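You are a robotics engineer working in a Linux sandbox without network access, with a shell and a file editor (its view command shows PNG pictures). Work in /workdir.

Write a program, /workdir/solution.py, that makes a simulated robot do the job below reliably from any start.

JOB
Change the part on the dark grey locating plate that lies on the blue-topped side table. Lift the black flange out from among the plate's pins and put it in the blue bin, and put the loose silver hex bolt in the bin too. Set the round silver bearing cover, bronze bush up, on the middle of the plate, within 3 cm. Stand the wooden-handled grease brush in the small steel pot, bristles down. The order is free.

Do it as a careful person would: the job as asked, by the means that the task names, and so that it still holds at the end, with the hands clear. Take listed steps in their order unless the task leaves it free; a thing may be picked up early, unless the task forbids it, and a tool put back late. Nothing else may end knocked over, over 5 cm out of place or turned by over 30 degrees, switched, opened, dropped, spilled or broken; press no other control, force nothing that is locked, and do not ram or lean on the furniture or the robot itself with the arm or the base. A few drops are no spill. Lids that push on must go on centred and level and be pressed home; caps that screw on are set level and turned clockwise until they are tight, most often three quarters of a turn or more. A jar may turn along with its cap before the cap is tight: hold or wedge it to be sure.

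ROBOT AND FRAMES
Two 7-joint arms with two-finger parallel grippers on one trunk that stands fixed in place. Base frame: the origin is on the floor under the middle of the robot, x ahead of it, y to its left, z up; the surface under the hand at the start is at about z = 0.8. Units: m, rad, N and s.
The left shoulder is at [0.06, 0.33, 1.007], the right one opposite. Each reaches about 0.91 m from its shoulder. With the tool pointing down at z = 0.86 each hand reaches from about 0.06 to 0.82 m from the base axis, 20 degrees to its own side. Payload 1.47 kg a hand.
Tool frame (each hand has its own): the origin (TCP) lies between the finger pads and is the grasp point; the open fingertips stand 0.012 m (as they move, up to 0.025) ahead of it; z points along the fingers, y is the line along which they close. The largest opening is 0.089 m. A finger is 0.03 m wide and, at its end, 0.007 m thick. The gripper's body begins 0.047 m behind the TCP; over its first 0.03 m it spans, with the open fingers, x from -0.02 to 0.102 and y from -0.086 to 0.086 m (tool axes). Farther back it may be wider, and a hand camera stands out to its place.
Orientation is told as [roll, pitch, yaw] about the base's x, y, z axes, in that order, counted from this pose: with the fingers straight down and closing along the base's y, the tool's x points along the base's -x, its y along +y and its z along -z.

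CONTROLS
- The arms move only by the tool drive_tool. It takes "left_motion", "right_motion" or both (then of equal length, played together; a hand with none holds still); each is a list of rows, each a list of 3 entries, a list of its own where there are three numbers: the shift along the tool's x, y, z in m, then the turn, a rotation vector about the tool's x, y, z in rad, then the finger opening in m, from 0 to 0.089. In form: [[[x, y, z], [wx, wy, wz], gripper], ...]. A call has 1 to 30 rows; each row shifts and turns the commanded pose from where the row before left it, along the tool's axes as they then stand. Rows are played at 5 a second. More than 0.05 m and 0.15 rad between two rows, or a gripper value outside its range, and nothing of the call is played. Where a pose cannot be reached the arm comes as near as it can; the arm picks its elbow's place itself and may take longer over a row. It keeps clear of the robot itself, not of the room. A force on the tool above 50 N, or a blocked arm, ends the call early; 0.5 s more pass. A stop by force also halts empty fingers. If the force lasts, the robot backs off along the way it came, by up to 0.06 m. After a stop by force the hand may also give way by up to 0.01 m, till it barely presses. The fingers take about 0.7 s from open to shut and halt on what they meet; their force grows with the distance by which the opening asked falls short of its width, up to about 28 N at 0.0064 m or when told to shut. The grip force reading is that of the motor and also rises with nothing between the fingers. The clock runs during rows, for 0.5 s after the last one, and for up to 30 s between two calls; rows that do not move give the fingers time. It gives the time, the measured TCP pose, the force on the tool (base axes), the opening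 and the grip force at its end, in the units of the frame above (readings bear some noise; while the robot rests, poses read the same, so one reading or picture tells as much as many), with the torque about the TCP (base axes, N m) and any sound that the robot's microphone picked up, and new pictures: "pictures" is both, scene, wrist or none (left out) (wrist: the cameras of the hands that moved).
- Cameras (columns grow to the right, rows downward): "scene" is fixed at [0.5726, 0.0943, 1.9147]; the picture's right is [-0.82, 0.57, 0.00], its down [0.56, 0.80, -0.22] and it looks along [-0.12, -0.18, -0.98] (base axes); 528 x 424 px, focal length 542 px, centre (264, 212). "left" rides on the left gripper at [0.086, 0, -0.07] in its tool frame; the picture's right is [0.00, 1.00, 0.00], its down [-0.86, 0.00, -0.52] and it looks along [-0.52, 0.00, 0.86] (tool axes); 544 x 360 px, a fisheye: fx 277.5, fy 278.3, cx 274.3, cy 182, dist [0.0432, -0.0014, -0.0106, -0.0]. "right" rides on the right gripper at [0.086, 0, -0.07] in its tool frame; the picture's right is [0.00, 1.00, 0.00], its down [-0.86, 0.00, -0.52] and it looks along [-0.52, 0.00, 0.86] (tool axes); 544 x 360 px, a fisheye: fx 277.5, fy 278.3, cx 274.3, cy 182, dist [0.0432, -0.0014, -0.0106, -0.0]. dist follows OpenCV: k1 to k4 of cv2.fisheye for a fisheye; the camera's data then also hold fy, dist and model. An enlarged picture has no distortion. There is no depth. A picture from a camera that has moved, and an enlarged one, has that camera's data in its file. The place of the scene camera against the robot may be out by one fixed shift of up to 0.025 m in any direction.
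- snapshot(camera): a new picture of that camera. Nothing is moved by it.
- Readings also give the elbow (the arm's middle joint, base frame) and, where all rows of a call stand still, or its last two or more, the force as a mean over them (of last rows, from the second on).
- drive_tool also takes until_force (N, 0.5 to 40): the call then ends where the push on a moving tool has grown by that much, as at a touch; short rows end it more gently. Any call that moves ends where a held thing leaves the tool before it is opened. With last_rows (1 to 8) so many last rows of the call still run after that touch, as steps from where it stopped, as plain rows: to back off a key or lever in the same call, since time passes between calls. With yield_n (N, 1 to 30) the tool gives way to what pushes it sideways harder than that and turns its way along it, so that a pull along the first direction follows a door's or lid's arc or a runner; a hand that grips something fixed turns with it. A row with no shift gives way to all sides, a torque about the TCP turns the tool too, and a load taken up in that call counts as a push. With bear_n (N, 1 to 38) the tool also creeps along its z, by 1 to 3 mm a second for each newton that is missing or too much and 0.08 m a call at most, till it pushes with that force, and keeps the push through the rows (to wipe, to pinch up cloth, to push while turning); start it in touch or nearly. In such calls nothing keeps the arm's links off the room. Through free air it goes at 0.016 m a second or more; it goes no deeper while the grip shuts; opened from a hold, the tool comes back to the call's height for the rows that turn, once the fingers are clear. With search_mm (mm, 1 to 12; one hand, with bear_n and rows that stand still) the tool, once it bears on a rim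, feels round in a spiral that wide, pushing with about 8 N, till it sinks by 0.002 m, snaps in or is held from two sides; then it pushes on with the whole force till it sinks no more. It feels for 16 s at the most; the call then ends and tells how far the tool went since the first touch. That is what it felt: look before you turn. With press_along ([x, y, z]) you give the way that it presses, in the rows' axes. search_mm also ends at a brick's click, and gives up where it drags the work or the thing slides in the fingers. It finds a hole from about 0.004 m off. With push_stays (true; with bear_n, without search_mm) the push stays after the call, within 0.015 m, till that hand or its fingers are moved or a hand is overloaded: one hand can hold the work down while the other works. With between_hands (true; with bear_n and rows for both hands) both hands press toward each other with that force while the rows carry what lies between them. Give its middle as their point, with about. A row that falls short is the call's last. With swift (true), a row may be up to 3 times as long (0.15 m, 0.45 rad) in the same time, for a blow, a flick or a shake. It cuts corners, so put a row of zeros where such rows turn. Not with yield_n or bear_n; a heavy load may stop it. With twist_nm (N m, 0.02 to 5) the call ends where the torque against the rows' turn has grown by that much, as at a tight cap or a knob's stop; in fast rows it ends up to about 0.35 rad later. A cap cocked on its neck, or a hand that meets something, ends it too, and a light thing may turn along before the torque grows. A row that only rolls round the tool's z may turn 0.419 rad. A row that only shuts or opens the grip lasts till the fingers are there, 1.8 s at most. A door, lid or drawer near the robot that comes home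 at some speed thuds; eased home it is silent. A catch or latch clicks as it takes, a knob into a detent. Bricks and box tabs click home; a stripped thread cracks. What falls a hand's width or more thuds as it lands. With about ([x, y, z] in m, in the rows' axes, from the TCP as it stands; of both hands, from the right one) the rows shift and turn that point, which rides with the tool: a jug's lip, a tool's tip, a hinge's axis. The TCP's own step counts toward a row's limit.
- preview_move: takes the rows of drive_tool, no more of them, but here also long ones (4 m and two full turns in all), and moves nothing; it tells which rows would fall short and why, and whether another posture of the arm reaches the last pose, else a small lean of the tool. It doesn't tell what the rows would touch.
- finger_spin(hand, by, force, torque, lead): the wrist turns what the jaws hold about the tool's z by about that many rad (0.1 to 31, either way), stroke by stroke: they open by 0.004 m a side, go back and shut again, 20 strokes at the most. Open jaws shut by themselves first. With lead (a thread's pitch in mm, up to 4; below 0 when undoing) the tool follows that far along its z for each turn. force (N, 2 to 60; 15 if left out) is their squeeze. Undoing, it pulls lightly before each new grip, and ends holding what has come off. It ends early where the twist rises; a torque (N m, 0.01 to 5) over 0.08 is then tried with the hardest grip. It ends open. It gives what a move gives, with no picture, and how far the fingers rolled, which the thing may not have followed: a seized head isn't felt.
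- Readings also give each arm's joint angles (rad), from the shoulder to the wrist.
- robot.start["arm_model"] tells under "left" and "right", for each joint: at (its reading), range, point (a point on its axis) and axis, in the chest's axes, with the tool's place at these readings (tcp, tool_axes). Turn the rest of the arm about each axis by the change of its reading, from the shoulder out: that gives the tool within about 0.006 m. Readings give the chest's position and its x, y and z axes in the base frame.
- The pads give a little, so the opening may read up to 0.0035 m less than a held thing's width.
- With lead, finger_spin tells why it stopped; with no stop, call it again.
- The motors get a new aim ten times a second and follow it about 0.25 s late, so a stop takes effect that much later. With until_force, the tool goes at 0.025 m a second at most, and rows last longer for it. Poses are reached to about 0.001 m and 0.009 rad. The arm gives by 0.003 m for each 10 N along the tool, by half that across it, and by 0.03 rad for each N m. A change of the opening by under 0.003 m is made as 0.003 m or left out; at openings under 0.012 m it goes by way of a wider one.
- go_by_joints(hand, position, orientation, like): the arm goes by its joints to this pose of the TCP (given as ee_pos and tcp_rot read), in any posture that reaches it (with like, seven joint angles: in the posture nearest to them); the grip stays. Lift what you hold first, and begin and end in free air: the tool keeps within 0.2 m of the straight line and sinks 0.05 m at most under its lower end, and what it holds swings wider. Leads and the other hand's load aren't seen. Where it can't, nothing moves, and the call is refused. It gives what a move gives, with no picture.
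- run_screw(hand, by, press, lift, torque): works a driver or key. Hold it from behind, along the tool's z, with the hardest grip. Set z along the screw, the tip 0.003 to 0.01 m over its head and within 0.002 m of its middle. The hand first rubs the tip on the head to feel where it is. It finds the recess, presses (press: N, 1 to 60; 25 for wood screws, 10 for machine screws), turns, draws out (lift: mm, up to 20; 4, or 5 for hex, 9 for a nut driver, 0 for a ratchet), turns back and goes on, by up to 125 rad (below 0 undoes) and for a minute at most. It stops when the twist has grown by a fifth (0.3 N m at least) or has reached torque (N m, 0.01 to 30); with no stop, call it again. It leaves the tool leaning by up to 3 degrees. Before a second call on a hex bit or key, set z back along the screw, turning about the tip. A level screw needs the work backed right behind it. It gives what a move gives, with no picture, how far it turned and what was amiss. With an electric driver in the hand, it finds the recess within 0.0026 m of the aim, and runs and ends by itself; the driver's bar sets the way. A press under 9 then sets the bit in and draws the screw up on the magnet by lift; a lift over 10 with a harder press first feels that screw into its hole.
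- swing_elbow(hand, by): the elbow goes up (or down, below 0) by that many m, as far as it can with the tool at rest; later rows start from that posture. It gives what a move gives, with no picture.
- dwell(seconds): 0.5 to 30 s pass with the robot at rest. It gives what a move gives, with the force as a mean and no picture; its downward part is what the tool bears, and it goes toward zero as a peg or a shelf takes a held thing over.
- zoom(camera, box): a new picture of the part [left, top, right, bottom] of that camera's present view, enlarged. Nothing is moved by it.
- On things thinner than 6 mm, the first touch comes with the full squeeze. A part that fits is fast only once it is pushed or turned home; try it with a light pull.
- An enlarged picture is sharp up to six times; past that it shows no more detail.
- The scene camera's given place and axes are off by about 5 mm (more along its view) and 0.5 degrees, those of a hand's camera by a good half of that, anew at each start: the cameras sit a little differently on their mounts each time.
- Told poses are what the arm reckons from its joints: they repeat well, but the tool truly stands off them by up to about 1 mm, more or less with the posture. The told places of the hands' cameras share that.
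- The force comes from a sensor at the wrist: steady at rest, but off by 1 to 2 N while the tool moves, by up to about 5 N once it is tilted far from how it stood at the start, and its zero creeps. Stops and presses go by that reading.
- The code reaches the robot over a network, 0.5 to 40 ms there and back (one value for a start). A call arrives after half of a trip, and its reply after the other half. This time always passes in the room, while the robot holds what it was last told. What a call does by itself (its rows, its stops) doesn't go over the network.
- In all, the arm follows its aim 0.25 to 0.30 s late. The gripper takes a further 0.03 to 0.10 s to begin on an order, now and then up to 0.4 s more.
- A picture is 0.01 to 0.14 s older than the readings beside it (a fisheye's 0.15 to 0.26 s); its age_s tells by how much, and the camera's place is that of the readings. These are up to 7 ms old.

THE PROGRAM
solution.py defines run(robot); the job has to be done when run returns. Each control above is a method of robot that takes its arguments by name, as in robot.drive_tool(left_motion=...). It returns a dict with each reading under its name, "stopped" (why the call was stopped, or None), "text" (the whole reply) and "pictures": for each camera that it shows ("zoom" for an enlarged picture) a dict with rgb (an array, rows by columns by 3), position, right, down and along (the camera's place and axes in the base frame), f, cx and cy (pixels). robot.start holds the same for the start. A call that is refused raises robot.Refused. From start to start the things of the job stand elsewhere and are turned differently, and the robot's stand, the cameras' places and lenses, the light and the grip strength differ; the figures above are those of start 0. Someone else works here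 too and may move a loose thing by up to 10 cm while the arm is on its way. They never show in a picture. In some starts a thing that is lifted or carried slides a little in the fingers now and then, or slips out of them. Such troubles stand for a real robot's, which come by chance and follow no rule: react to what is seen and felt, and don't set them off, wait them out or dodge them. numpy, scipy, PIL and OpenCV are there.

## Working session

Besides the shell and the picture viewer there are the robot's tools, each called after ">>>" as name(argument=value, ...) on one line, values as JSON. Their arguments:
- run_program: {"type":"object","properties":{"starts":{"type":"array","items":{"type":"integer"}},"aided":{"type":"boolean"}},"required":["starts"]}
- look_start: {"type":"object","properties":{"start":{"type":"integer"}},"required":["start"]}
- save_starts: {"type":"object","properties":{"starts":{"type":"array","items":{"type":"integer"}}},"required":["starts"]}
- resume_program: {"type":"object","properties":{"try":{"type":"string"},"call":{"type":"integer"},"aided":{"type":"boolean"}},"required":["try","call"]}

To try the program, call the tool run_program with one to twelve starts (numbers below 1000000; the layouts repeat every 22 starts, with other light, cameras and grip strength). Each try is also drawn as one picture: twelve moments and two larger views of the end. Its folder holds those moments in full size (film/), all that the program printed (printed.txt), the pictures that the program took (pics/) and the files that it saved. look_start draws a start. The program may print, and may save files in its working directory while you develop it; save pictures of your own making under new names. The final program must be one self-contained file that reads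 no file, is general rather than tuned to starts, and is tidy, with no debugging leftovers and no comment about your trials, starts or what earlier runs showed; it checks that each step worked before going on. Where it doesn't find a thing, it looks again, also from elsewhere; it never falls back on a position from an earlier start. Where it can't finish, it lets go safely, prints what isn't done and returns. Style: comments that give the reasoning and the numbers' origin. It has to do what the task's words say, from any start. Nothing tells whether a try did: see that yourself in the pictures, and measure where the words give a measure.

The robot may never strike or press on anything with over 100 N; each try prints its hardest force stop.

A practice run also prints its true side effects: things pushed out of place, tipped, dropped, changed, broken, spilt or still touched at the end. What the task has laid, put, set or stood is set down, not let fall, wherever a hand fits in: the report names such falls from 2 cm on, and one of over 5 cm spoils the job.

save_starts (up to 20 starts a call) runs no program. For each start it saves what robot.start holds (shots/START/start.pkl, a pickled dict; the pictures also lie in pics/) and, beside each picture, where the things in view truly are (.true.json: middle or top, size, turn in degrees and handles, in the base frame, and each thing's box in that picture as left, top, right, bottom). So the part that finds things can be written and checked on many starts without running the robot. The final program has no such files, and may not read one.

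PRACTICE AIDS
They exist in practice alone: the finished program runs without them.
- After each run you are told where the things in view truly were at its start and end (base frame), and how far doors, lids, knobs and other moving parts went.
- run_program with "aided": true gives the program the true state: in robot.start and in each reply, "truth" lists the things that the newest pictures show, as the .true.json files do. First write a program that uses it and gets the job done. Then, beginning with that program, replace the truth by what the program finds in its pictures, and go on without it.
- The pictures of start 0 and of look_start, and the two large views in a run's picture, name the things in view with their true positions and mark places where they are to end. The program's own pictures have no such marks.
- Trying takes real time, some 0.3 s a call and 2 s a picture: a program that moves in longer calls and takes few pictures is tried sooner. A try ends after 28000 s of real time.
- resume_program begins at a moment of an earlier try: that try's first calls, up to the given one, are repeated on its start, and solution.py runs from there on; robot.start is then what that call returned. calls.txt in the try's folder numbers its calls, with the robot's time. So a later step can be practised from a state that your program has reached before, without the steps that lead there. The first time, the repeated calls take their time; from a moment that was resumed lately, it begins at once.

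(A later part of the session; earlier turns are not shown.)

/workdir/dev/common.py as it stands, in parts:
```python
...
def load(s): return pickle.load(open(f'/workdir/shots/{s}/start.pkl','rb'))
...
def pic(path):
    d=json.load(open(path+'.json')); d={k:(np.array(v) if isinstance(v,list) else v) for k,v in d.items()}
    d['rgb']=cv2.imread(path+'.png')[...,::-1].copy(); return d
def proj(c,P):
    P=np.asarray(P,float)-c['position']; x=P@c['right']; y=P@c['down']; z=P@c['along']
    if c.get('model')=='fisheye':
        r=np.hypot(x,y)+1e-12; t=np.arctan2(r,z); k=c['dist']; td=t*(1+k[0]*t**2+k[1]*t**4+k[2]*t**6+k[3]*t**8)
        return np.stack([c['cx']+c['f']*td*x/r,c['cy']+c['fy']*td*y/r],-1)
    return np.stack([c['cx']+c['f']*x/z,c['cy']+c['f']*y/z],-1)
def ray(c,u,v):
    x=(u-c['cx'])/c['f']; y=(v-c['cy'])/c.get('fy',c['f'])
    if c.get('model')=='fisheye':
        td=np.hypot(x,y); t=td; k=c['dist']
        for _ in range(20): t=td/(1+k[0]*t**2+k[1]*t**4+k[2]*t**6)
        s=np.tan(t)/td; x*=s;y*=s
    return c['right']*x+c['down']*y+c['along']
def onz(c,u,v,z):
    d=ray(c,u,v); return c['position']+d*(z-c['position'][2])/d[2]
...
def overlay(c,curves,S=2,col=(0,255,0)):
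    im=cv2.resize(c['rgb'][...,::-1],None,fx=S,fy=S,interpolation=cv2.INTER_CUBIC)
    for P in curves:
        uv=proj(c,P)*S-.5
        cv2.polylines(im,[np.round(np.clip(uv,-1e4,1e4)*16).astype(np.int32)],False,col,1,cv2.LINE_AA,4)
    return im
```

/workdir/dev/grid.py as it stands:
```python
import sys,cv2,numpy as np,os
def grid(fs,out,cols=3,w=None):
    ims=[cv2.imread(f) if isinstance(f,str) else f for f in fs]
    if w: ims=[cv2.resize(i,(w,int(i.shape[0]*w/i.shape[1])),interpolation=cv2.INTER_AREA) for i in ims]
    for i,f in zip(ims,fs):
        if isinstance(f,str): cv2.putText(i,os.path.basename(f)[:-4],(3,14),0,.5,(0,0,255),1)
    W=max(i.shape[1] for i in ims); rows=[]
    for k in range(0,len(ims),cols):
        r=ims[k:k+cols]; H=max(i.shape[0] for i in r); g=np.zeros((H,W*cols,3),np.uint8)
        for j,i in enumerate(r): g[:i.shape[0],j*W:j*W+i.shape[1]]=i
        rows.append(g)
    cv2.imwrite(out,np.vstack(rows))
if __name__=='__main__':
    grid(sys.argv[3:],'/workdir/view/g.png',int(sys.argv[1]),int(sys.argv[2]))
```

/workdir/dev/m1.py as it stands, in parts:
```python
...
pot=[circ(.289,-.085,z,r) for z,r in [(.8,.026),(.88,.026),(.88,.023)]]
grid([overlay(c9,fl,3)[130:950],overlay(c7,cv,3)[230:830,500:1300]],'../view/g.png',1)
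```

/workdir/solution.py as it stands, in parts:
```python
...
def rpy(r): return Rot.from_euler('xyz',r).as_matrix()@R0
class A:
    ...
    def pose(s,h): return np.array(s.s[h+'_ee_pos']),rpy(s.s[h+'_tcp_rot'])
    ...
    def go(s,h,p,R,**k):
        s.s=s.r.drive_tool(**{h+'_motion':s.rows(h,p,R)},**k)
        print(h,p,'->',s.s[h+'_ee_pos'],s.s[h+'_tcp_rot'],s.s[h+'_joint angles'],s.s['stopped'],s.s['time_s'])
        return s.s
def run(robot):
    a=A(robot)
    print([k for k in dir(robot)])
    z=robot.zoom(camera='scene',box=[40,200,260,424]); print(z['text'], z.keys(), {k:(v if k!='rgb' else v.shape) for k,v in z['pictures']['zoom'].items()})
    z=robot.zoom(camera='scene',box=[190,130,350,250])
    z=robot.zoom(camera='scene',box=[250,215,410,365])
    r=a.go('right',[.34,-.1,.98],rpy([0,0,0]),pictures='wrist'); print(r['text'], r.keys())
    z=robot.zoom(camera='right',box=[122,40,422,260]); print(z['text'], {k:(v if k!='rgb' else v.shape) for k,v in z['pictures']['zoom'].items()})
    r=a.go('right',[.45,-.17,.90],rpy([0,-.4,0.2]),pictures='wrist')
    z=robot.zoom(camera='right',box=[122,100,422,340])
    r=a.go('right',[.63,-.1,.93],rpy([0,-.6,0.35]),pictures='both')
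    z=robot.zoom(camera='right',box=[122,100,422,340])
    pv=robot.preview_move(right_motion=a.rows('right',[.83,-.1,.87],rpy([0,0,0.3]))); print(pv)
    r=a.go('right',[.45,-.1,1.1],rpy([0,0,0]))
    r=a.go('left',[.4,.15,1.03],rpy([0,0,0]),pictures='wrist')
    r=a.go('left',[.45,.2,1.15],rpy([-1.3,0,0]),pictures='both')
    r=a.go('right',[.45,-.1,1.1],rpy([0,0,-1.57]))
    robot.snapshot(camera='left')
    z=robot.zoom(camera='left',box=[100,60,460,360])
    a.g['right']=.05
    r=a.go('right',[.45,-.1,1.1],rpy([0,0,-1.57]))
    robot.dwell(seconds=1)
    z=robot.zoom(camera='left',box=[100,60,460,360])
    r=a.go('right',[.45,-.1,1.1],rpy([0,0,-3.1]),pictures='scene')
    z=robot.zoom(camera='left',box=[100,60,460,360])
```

View /workdir/view/g.png

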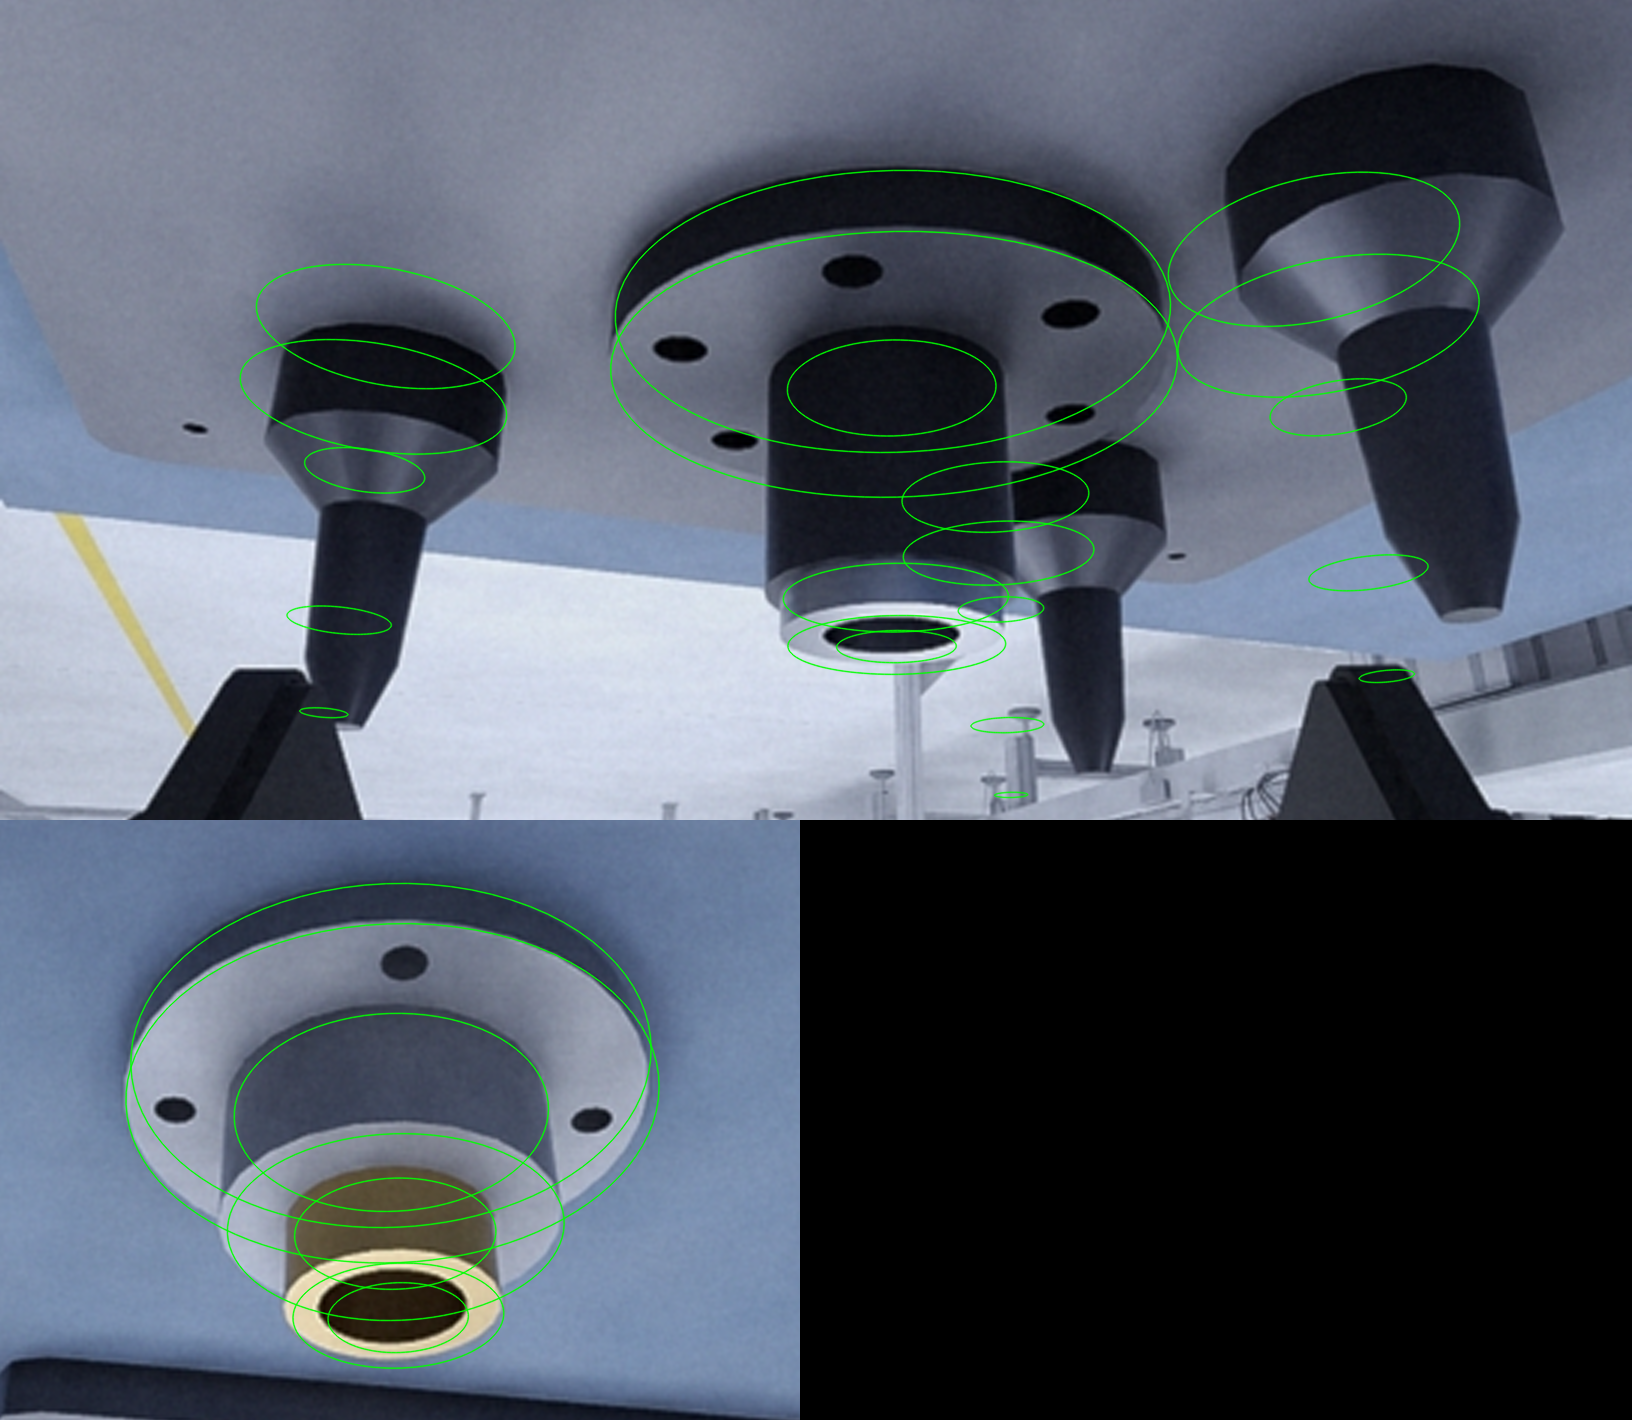

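```bash
cd /workdir; python3 - <<'E'
s=open('solution.py').read()
s=s[:s.index('def run')]
open('dev/exp_head.py','w').write(s)
s+='''
def run(robot):
    a=A(robot); log={}
    def zm(name,cam,box):
        z=robot.zoom(camera=cam,box=box)['pictures']['zoom']; log[name]=(z,a.pose('right'),a.s['right_width'])
    def grip(h,g):
        a.g[h]=g; a.s=robot.drive_tool(**{h+'_motion':[[[0,0,0],[0,0,0],g]]}); print('grip',a.s[h+'_width'],a.s[h+'_grip_force'],a.s[h+'_force'],a.s[h+'_moment'],a.s['time_s'])
    a.go('left',[.45,.2,1.15],rpy([-1.45,0,-.3]))
    c=robot.snapshot(camera='left')['pictures']['left']
    p=c['position']+c['along']*.42; d=c['along']; yaw=np.arctan2(d[1],d[0]); print(p,yaw)
    p=p-[0,0,.07]
    a.go('right',p,rpy([0,0,yaw]))
    box=[274-90,182-90,274+90,182+90]
    for g in (.089,.06,.045,.02):
        grip('right',g); zm('f%d'%(g*1000),'left',box)
    a.go('right',p,rpy([0,0,yaw-1.571]))
    zm('side','left',[274-130,182-130,274+130,182+130])
    a.go('right',p,rpy([0,0,yaw-3.14]))
    zm('back','left',[274-130,182-130,274+130,182+130])
    a.g['right']=.089
    a.go('left',[.3,.45,1.2],rpy([0,0,0]))
    a.go('right',[.42,.117,1.02],Rot.from_euler('y',-.55).as_matrix()@rpy([0,0,3.14-.07]),pictures='both')
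    zm('bin1','right',[94,2,454,360])
    a.go('right',[.58,.1,1.02],rpy([0,0,3.14-.07]),pictures='wrist')
    zm('bin2','right',[94,2,454,360])
    R=Rot.from_euler('yz',[-.45,.3]).as_matrix()@rpy([0,0,3.1416])
    a.go('right',[.73,-.05,.98],R,pictures='both')
    a.go('right',[.73,-.05,.86],R,pictures='both',until_force=8); print(a.s['text'])
    grip('right',0)
    a.go('right',[.73,-.05,.96],R,pictures='both'); print(a.s['text'])
    print(robot.dwell(seconds=1)['text'])
    a.go('right',[.73,-.05,.875],R)
    a.go('right',[.73,-.05,.85],R,until_force=5); print(a.s['text'])
    grip('right',.06)
    a.go('right',[.73,-.05,.98],R,pictures='both')
    pickle.dump(log,open('log.pkl','wb'))
'''
open('solution.py','w').write(s)
E
```

```text
(no output)
```

>>> run_program(starts=[0], aided=true)

```text
start 0: the program ran to its end; ended at 44 s after 29 calls; force stops 0; side effects: none; picture: runs/004_start0/film.png
truly, at the start (base frame, m): dark drive flange middle [0.73, -0.05, 0.846], turned -90.0 degrees; parts bin middle [0.401, 0.117, 0.862], turned -94.0 degrees; hex bolt middle [0.326, -0.007, 0.807], turned -90.0 degrees; bearing cover middle [0.494, -0.15, 0.815], turned 99.0 degrees; dark locating plate middle [0.73, -0.05, 0.846], turned -90.0 degrees; grease brush middle [0.31, -0.155, 0.811], turned -90.0 degrees; brush pot top [0.289, -0.085, 0.804], turned 129.0 degrees; brush pot middle [0.289, -0.085, 0.84], turned 129.0 degrees; bronze bush of cover one middle [0.494, -0.15, 0.834], slid to 0.0 (shut 0.0, open 0.014)
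truly, at the end (base frame, m): dark drive flange middle [0.73, -0.05, 0.847], turned -88.0 degrees; parts bin middle [0.401, 0.117, 0.862], turned -94.0 degrees; hex bolt middle [0.326, -0.007, 0.807], turned -90.0 degrees; bearing cover middle [0.494, -0.15, 0.815], turned 99.0 degrees; dark locating plate middle [0.73, -0.05, 0.846], turned -90.0 degrees; grease brush middle [0.31, -0.155, 0.811], turned -90.0 degrees; brush pot top [0.289, -0.085, 0.804], turned 129.0 degrees; bronze bush of cover one middle [0.494, -0.15, 0.834], slid to 0.0 (shut 0.0, open 0.014)
truly, parts that move: bronze bush of cover one slides from 0 (shut) to 14 (open) mm: 0 at the start, 0 to 0 on the way, 0 at the end
ints allow a turn about the tool's z of: [3.316, -3.491]
chest position: [0.0002, 0.0, 1.007]
chest axes: [[1.0, 0.0, -0.0003], [0.0, 1.0, 0.0], [0.0003, 0.0, 1.0]]
time_s: 37.2
left_ee_pos: [0.3008, 0.4498, 1.198]
left_tcp_rot: [-0.005, -0.003, -0.005]
left_force: [-0.3, -0.1, -0.2]
left_mean force: [-0.2, -0.05, -0.12]
left_moment: [0.01, -0.05, 0.0]
left_width: 0.0888
left_grip_force: 0.1
left_joint angles: [1.04, -0.974, -0.579, 1.827, -0.559, 2.122, -2.775]
left_elbow: [-0.025, 0.5318, 1.2081]
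right_ee_pos: [0.7307, -0.0495, 0.9602]
right_tcp_rot: [0.002, 0.443, -2.84]
right_force: [-0.2, -0.5, -12.4]
right_mean force: [-0.16, -0.44, -12.23]
right_moment: [0.07, -0.03, 0.03]
right_width: 0.0462
right_grip_force: 27.7
right_joint angles: [0.375, 0.599, 0.042, 1.391, -0.106, 0.714, 0.168]
right_elbow: [0.2528, -0.2521, 1.2202]
chest position: [0.0002, 0.0, 1.007]
chest axes: [[1.0, 0.0, -0.0003], [0.0, 1.0, 0.0], [0.0003, 0.0, 1.0]]
right [0.73, -0.05, 0.875] -> [0.7306, -0.0504, 0.8748] [-0.002, 0.454, -2.84] [0.377, 0.688, 0.03, 1.503, -0.124, 0.501, 0.188] None 38.6
right [0.73, -0.05, 0.85] -> [0.73, -0.0495, 0.86] [-0.002, 0.458, -2.84] [0.382, 0.709, 0.024, 1.517, -0.127, 0.464, 0.195] stopped in row 1 (right hand): the force on the tool changed by as much as was asked; the commanded pose now lies on the row's line, as far along as the tool got 40.3
time_s: 40.3
left_ee_pos: [0.3007, 0.4498, 1.198]
left_tcp_rot: [-0.005, -0.003, -0.005]
left_force: [-0.3, -0.4, 0.4]
left_moment: [0.04, -0.04, 0.0]
left_width: 0.0888
left_grip_force: 0.0
left_joint angles: [1.04, -0.974, -0.579, 1.827, -0.559, 2.122, -2.775]
left_elbow: [-0.025, 0.5318, 1.2081]
right_ee_pos: [0.73, -0.0495, 0.86]
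right_tcp_rot: [-0.002, 0.458, -2.84]
right_force: [-1.0, -1.2, -7.7]
right_moment: [0.17, 0.09, 0.1]
right_width: 0.0462
right_grip_force: 27.0
right_joint angles: [0.382, 0.709, 0.024, 1.517, -0.127, 0.464, 0.195]
right_elbow: [0.273, -0.2429, 1.195]
right joints allow a turn about the tool's z of: [3.491, -3.665]
chest position: [0.0001, 0.0, 1.007]
chest axes: [[1.0, 0.0, -0.0002], [0.0, 1.0, 0.0], [0.0002, 0.0, 1.0]]
stopped in row 1 (right hand): the force on the tool changed by as much as was asked; the commanded pose now lies on the row's line, as far along as the tool got
grip 0.0599 0.0 [-0.1, -0.3, 0.3] [0.04, 0.0, 0.02] 42.6
right [0.73, -0.05, 0.98] -> [0.7302, -0.0496, 0.9804] [0.004, 0.452, -2.838] [0.375, 0.579, 0.045, 1.37, -0.108, 0.747, 0.166] None 44.1
```

```bash
cd /workdir/dev; cat > m2.py <<'E'
from common import *
from grid import grid
L=pickle.load(open('../runs/004_start0/log.pkl','rb'))
def rect(name,ax,off=0):
    c,(p,R),w=L[name]; S=2000
    u=np.arange(-.13,.13,1/S); z=np.arange(-.25,.04,1/S); U,Z=np.meshgrid(u,z)
    P=np.zeros(U.shape+(3,)); P[...,ax]=U; P[...,1-ax]=off; P[...,2]=Z
    uv=(proj(c,P@R.T+p)-.5).astype(np.float32)
    im=cv2.remap(c['rgb'][...,::-1],uv,None,cv2.INTER_CUBIC); im=(255*(im/255.)**.7).astype(np.uint8); o=im.copy()
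    for k in range(-12,13,2): x=int((k/100+.13)*S); cv2.line(o,(x,0),(x,999),(0,255,0) if k else (0,0,255),1); cv2.putText(o,str(k),(x,570),0,.4,(0,0,255),1)
    for k in range(-24,4,2): y=int((k/100+.25)*S); cv2.line(o,(0,y),(999,y),(0,255,0) if k else (0,0,255),1); cv2.putText(o,str(k),(0,y),0,.4,(0,0,255),1)
    o=cv2.addWeighted(o,.6,im,.4,0); cv2.putText(o,f'{name} {w}',(40,20),0,.6,(255,0,0),2); return o
grid([rect('f89',1),rect('f60',1),rect('f45',1),rect('f20',1),rect('side',0),rect('back',1,-.05)],'../view/g.png',3)
D='../runs/004_start0/pics/'
import glob; print(sorted(glob.glob(D+'*png')))
fs=sorted(glob.glob(D+'*right.png'))
grid([L['bin1'][0]['rgb'][...,::-1].copy(),L['bin2'][0]['rgb'][...,::-1].copy(),sorted(glob.glob(D+'*scene.png'))[-2]]+fs[1:],'../view/g1.png',3)
E
python3 m2.py; grep -E '^grip|->' ../runs/004_start0/printed.txt | cut -c1-200
```

```text
['../runs/004_start0/pics/000_left.png', '../runs/004_start0/pics/000_right.png', '../runs/004_start0/pics/000_scene.png', '../runs/004_start0/pics/002_left.png', '../runs/004_start0/pics/006_zoom.png', '../runs/004_start0/pics/008_zoom.png', '../runs/004_start0/pics/010_zoom.png', '../runs/004_start0/pics/012_zoom.png', '../runs/004_start0/pics/015_zoom.png', '../runs/004_start0/pics/017_zoom.png', '../runs/004_start0/pics/020_right.png', '../runs/004_start0/pics/020_scene.png', '../runs/004_start0/pics/021_zoom.png', '../runs/004_start0/pics/022_right.png', '../runs/004_start0/pics/023_zoom.png', '../runs/004_start0/pics/024_right.png', '../runs/004_start0/pics/024_scene.png', '../runs/004_start0/pics/025_right.png', '../runs/004_start0/pics/025_scene.png', '../runs/004_start0/pics/027_right.png', '../runs/004_start0/pics/027_scene.png', '../runs/004_start0/pics/033_right.png', '../runs/004_start0/pics/033_scene.png']
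left [0.45, 0.2, 1.15] -> [0.4499, 0.2, 1.15] [-1.449, 0.004, -0.298] [1.642, -1.197, -1.316, 2.047, 0.305, 1.272, -3.056] None 2.9
right [ 0.489566 -0.11339   1.045332] -> [0.4896, -0.1135, 1.0451] [-0.005, -0.002, -1.325] [0.96, 0.012, -0.496, 1.805, 0.005, 1.333, -1.354] None 5.7
grip 0.0888 0.0 [0.1, -0.1, 0.0] [0.01, 0.01, 0.0] 6.5
grip 0.0599 0.0 [-0.2, -0.2, 0.4] [0.03, -0.02, 0.0] 7.7
grip 0.0448 0.0 [-0.2, 0.0, 0.2] [0.0, -0.03, 0.0] 8.7
grip 0.02 0.2 [-0.1, 0.1, 0.0] [-0.02, -0.02, 0.0] 9.8
right [ 0.489566 -0.11339   1.045332] -> [0.4896, -0.113, 1.045] [-0.002, 0.003, -2.899] [0.915, 0.002, -0.449, 1.815, 0.002, 1.319, 0.223] None 12.8
right [ 0.489566 -0.11339   1.045332] -> [0.49, -0.1136, 1.0456] [0.0, 0.0, 1.815] [0.869, 0.007, -0.405, 1.808, 0.002, 1.326, 1.791] None 15.8
left [0.3, 0.45, 1.2] -> [0.3002, 0.4506, 1.1986] [-0.005, -0.003, -0.005] [1.042, -0.974, -0.579, 1.824, -0.559, 2.124, -2.777] None 19.4
right [0.42, 0.117, 1.02] -> [0.4206, 0.1175, 1.0193] [-0.04, 0.548, 3.06] [1.121, 0.126, -0.082, 1.869, -0.581, 0.939, 1.412] None 22.0
right [0.58, 0.1, 1.02] -> [0.5789, 0.0982, 1.0189] [-0.004, 0.003, 3.068] [0.672, 1.005, 0.096, 0.363, -0.082, 1.77, 0.78] None 24.5
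right [0.73, -0.05, 0.98] -> [0.7305, -0.0488, 0.9824] [0.0, 0.449, -2.843] [0.379, 0.581, 0.04, 1.356, -0.103, 0.761, 0.168] None 26.4
right [0.73, -0.05, 0.86] -> [0.73, -0.0499, 0.8589] [0.001, 0.449, -2.845] [0.387, 0.716, 0.019, 1.503, -0.127, 0.482, 0.202] None 31.9
grip 0.0466 27.7 [0.5, -0.1, 0.0] [-0.05, -0.06, -0.08] 33.6
right [0.73, -0.05, 0.96] -> [0.7307, -0.0494, 0.9607] [0.002, 0.443, -2.84] [0.375, 0.597, 0.042, 1.391, -0.106, 0.716, 0.168] None 35.6
right [0.73, -0.05, 0.875] -> [0.7306, -0.0504, 0.8748] [-0.002, 0.454, -2.84] [0.377, 0.688, 0.03, 1.503, -0.124, 0.501, 0.188] None 38.6
right [0.73, -0.05, 0.85] -> [0.73, -0.0495, 0.86] [-0.002, 0.458, -2.84] [0.382, 0.709, 0.024, 1.517, -0.127, 0.464, 0.195] stopped in row 1 (right hand): the force on the tool changed by as much as 
grip 0.0599 0.0 [-0.1, -0.3, 0.3] [0.04, 0.0, 0.02] 42.6
right [0.73, -0.05, 0.98] -> [0.7302, -0.0496, 0.9804] [0.004, 0.452, -2.838] [0.375, 0.579, 0.045, 1.37, -0.108, 0.747, 0.166] None 44.1
```

View /workdir/view/g.png

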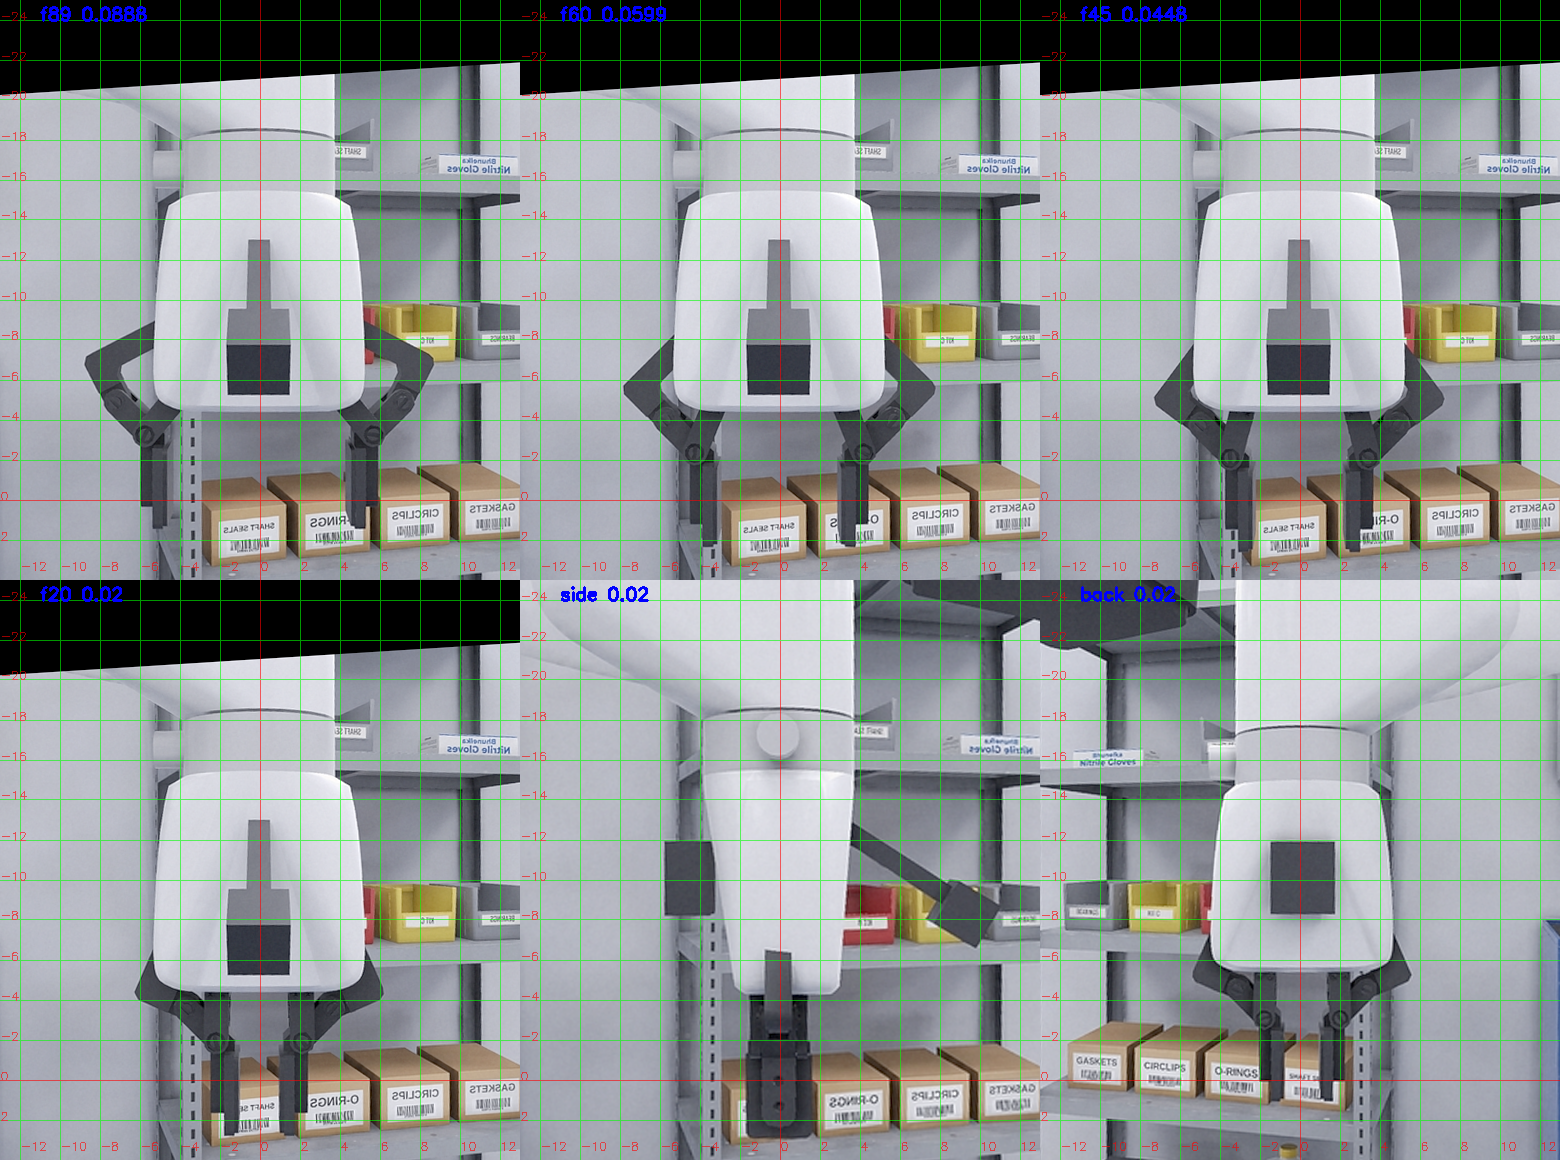

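View /workdir/view/g1.png

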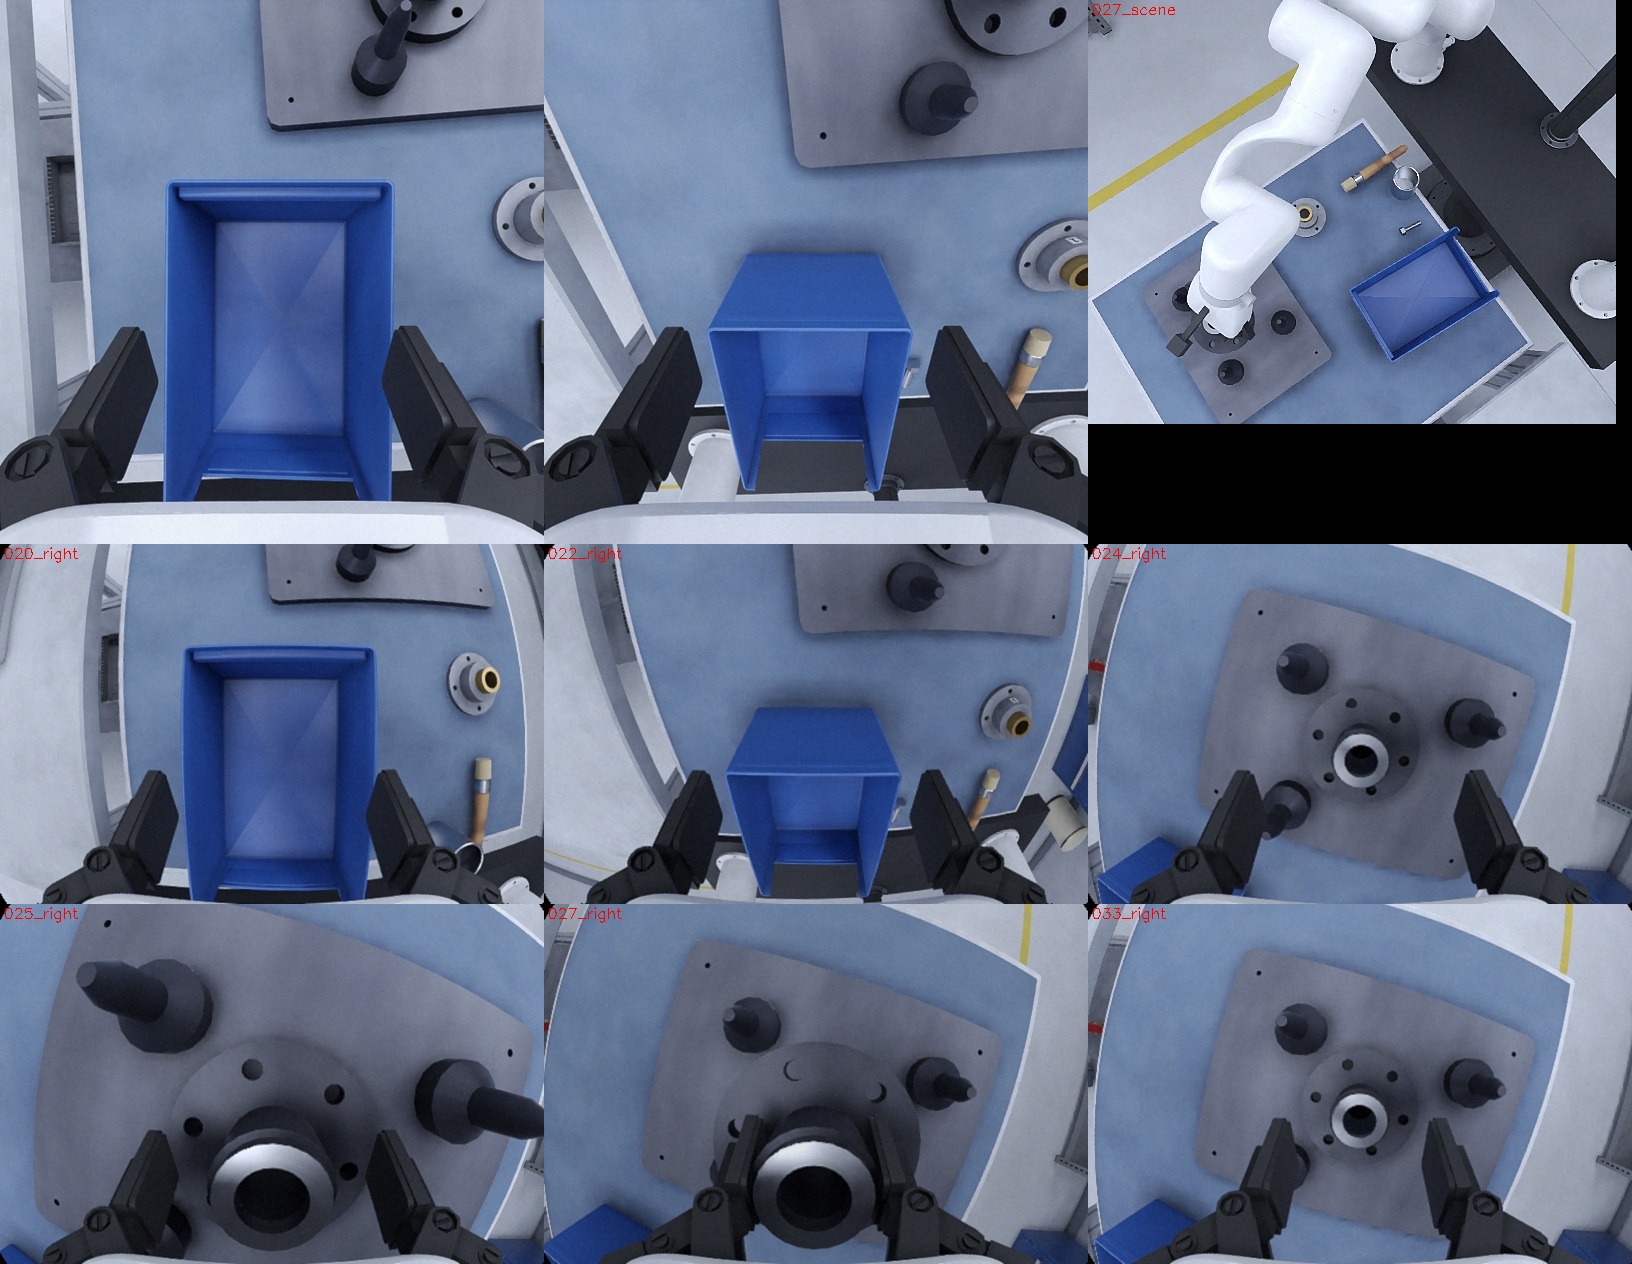

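```bash
cd /workdir/dev; cat > m3.py <<'E'
from common import *
from grid import grid
np.set_printoptions(precision=4,suppress=True)
L=pickle.load(open('../runs/004_start0/log.pkl','rb'))
b1,b2=L['bin1'][0],L['bin2'][0]
Rb=Rot.from_euler('z',-4,degrees=True); o=np.array([.401,.117,.8])
def tri(obs):
    A=0;b=0
    for c,u,v in obs:
        d=ray(c,u,v); d/=np.linalg.norm(d); M=np.eye(3)-np.outer(d,d); A=A+M; b=b+M@c['position']
    return np.linalg.solve(A,b)
for n,p1,p2 in [('back rim L',(166,180),(709-544,328)),('back rim R',(394,180),(912-544,329)),('floor front L',(215,434),(765-544,395)),('floor front R',(345,435),(863-544,396)),('lip L',(203,477),(762-544,439)),('lip R',(354,480),(863-544,441))]:
    print(n,Rb.inv().apply(tri([(b1,*p1),(b2,*p2)])-o))
for n,c,p,z in [('floor back',b1,(216,221),.803),('floor back',b1,(345,222),.803),('foot back',b2,(748-544,254),.8),('foot back',b2,(879-544,255),.8),('front tip',b2,(748-544,490),.925),('front tip',b2,(879-544,490),.925),('ledge',b1,(180,199),.915),('inner rim',b1,(170,300),.925),('inner rim',b1,(389,300),.925),('outer rim',b1,(165,300),.925),('outer rim',b1,(394,300),.925)]:
    print(n,Rb.inv().apply(onz(c,*p,z)-o))
def B(P): return Rb.apply(np.array(P))+o
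cs=[B([[-.1175,-.075,.125],[.1175,-.075,.125],[.1175,.075,.125],[-.1175,.075,.125]]),B([[-.108,-.066,0],[.108,-.066,0],[.108,.066,0],[-.108,.066,0],[-.108,-.066,0]]),B([[-.114,-.07,.065],[-.114,.07,.065]])]+[B([[a*.108,b*.066,0],[a*.1175,b*.075,.125]]) for a in(1,-1) for b in (1,-1)]
D='../runs/003_start0/pics/'
c5=pic(D+'005_zoom')
def rect(c,z,x0,x1,y0,y1,S=5000):
    X,Y=np.meshgrid(np.arange(x0,x1,1/S),np.arange(y0,y1,1/S)); uv=(proj(c,np.dstack([X,Y,X*0+z]))-.5).astype(np.float32)
    im=cv2.remap(c['rgb'][...,::-1],uv,None,cv2.INTER_CUBIC); o=im.copy(); o[::50]=(0,255,0); o[:,::50]=(0,255,0); return cv2.addWeighted(o,.5,im,.5,0)
a=np.hstack([rect(c5,.811,.22,.40,-.185,-.125)[:300],rect(c5,.807,.29,.36,-.037,.023)[:300],rect(c5,.88,.259,.319,-.115,-.055)[:300]])
grid([overlay(b1,cs,1),overlay(b2,cs,1),overlay(pic(D+'012_left'),cs,1)],'../view/g.png',3)
grid(['../view/g.png',a],'../view/g.png',1)
E
python3 m3.py
```

```text
back rim L [0.1189 0.074  0.121 ]
back rim R [ 0.1188 -0.0722  0.1215]
floor front L [-0.1113  0.0697 -0.0025]
floor front R [-0.1065 -0.0674  0.0027]
lip L [-0.1164  0.0657  0.0593]
lip R [-0.1121 -0.0613  0.0643]
floor back [0.1129 0.0692 0.003 ]
floor back [ 0.1121 -0.0642  0.003 ]
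foot back [0.1161 0.0668 0.    ]
foot back [ 0.1144 -0.0702  0.    ]
front tip [-0.0996  0.0683  0.125 ]
front tip [-0.0994 -0.07    0.125 ]
ledge [0.1082 0.0697 0.115 ]
inner rim [0.0402 0.0723 0.125 ]
inner rim [ 0.0416 -0.0681  0.125 ]
outer rim [0.0402 0.0756 0.125 ]
outer rim [ 0.0416 -0.0712  0.125 ]
```

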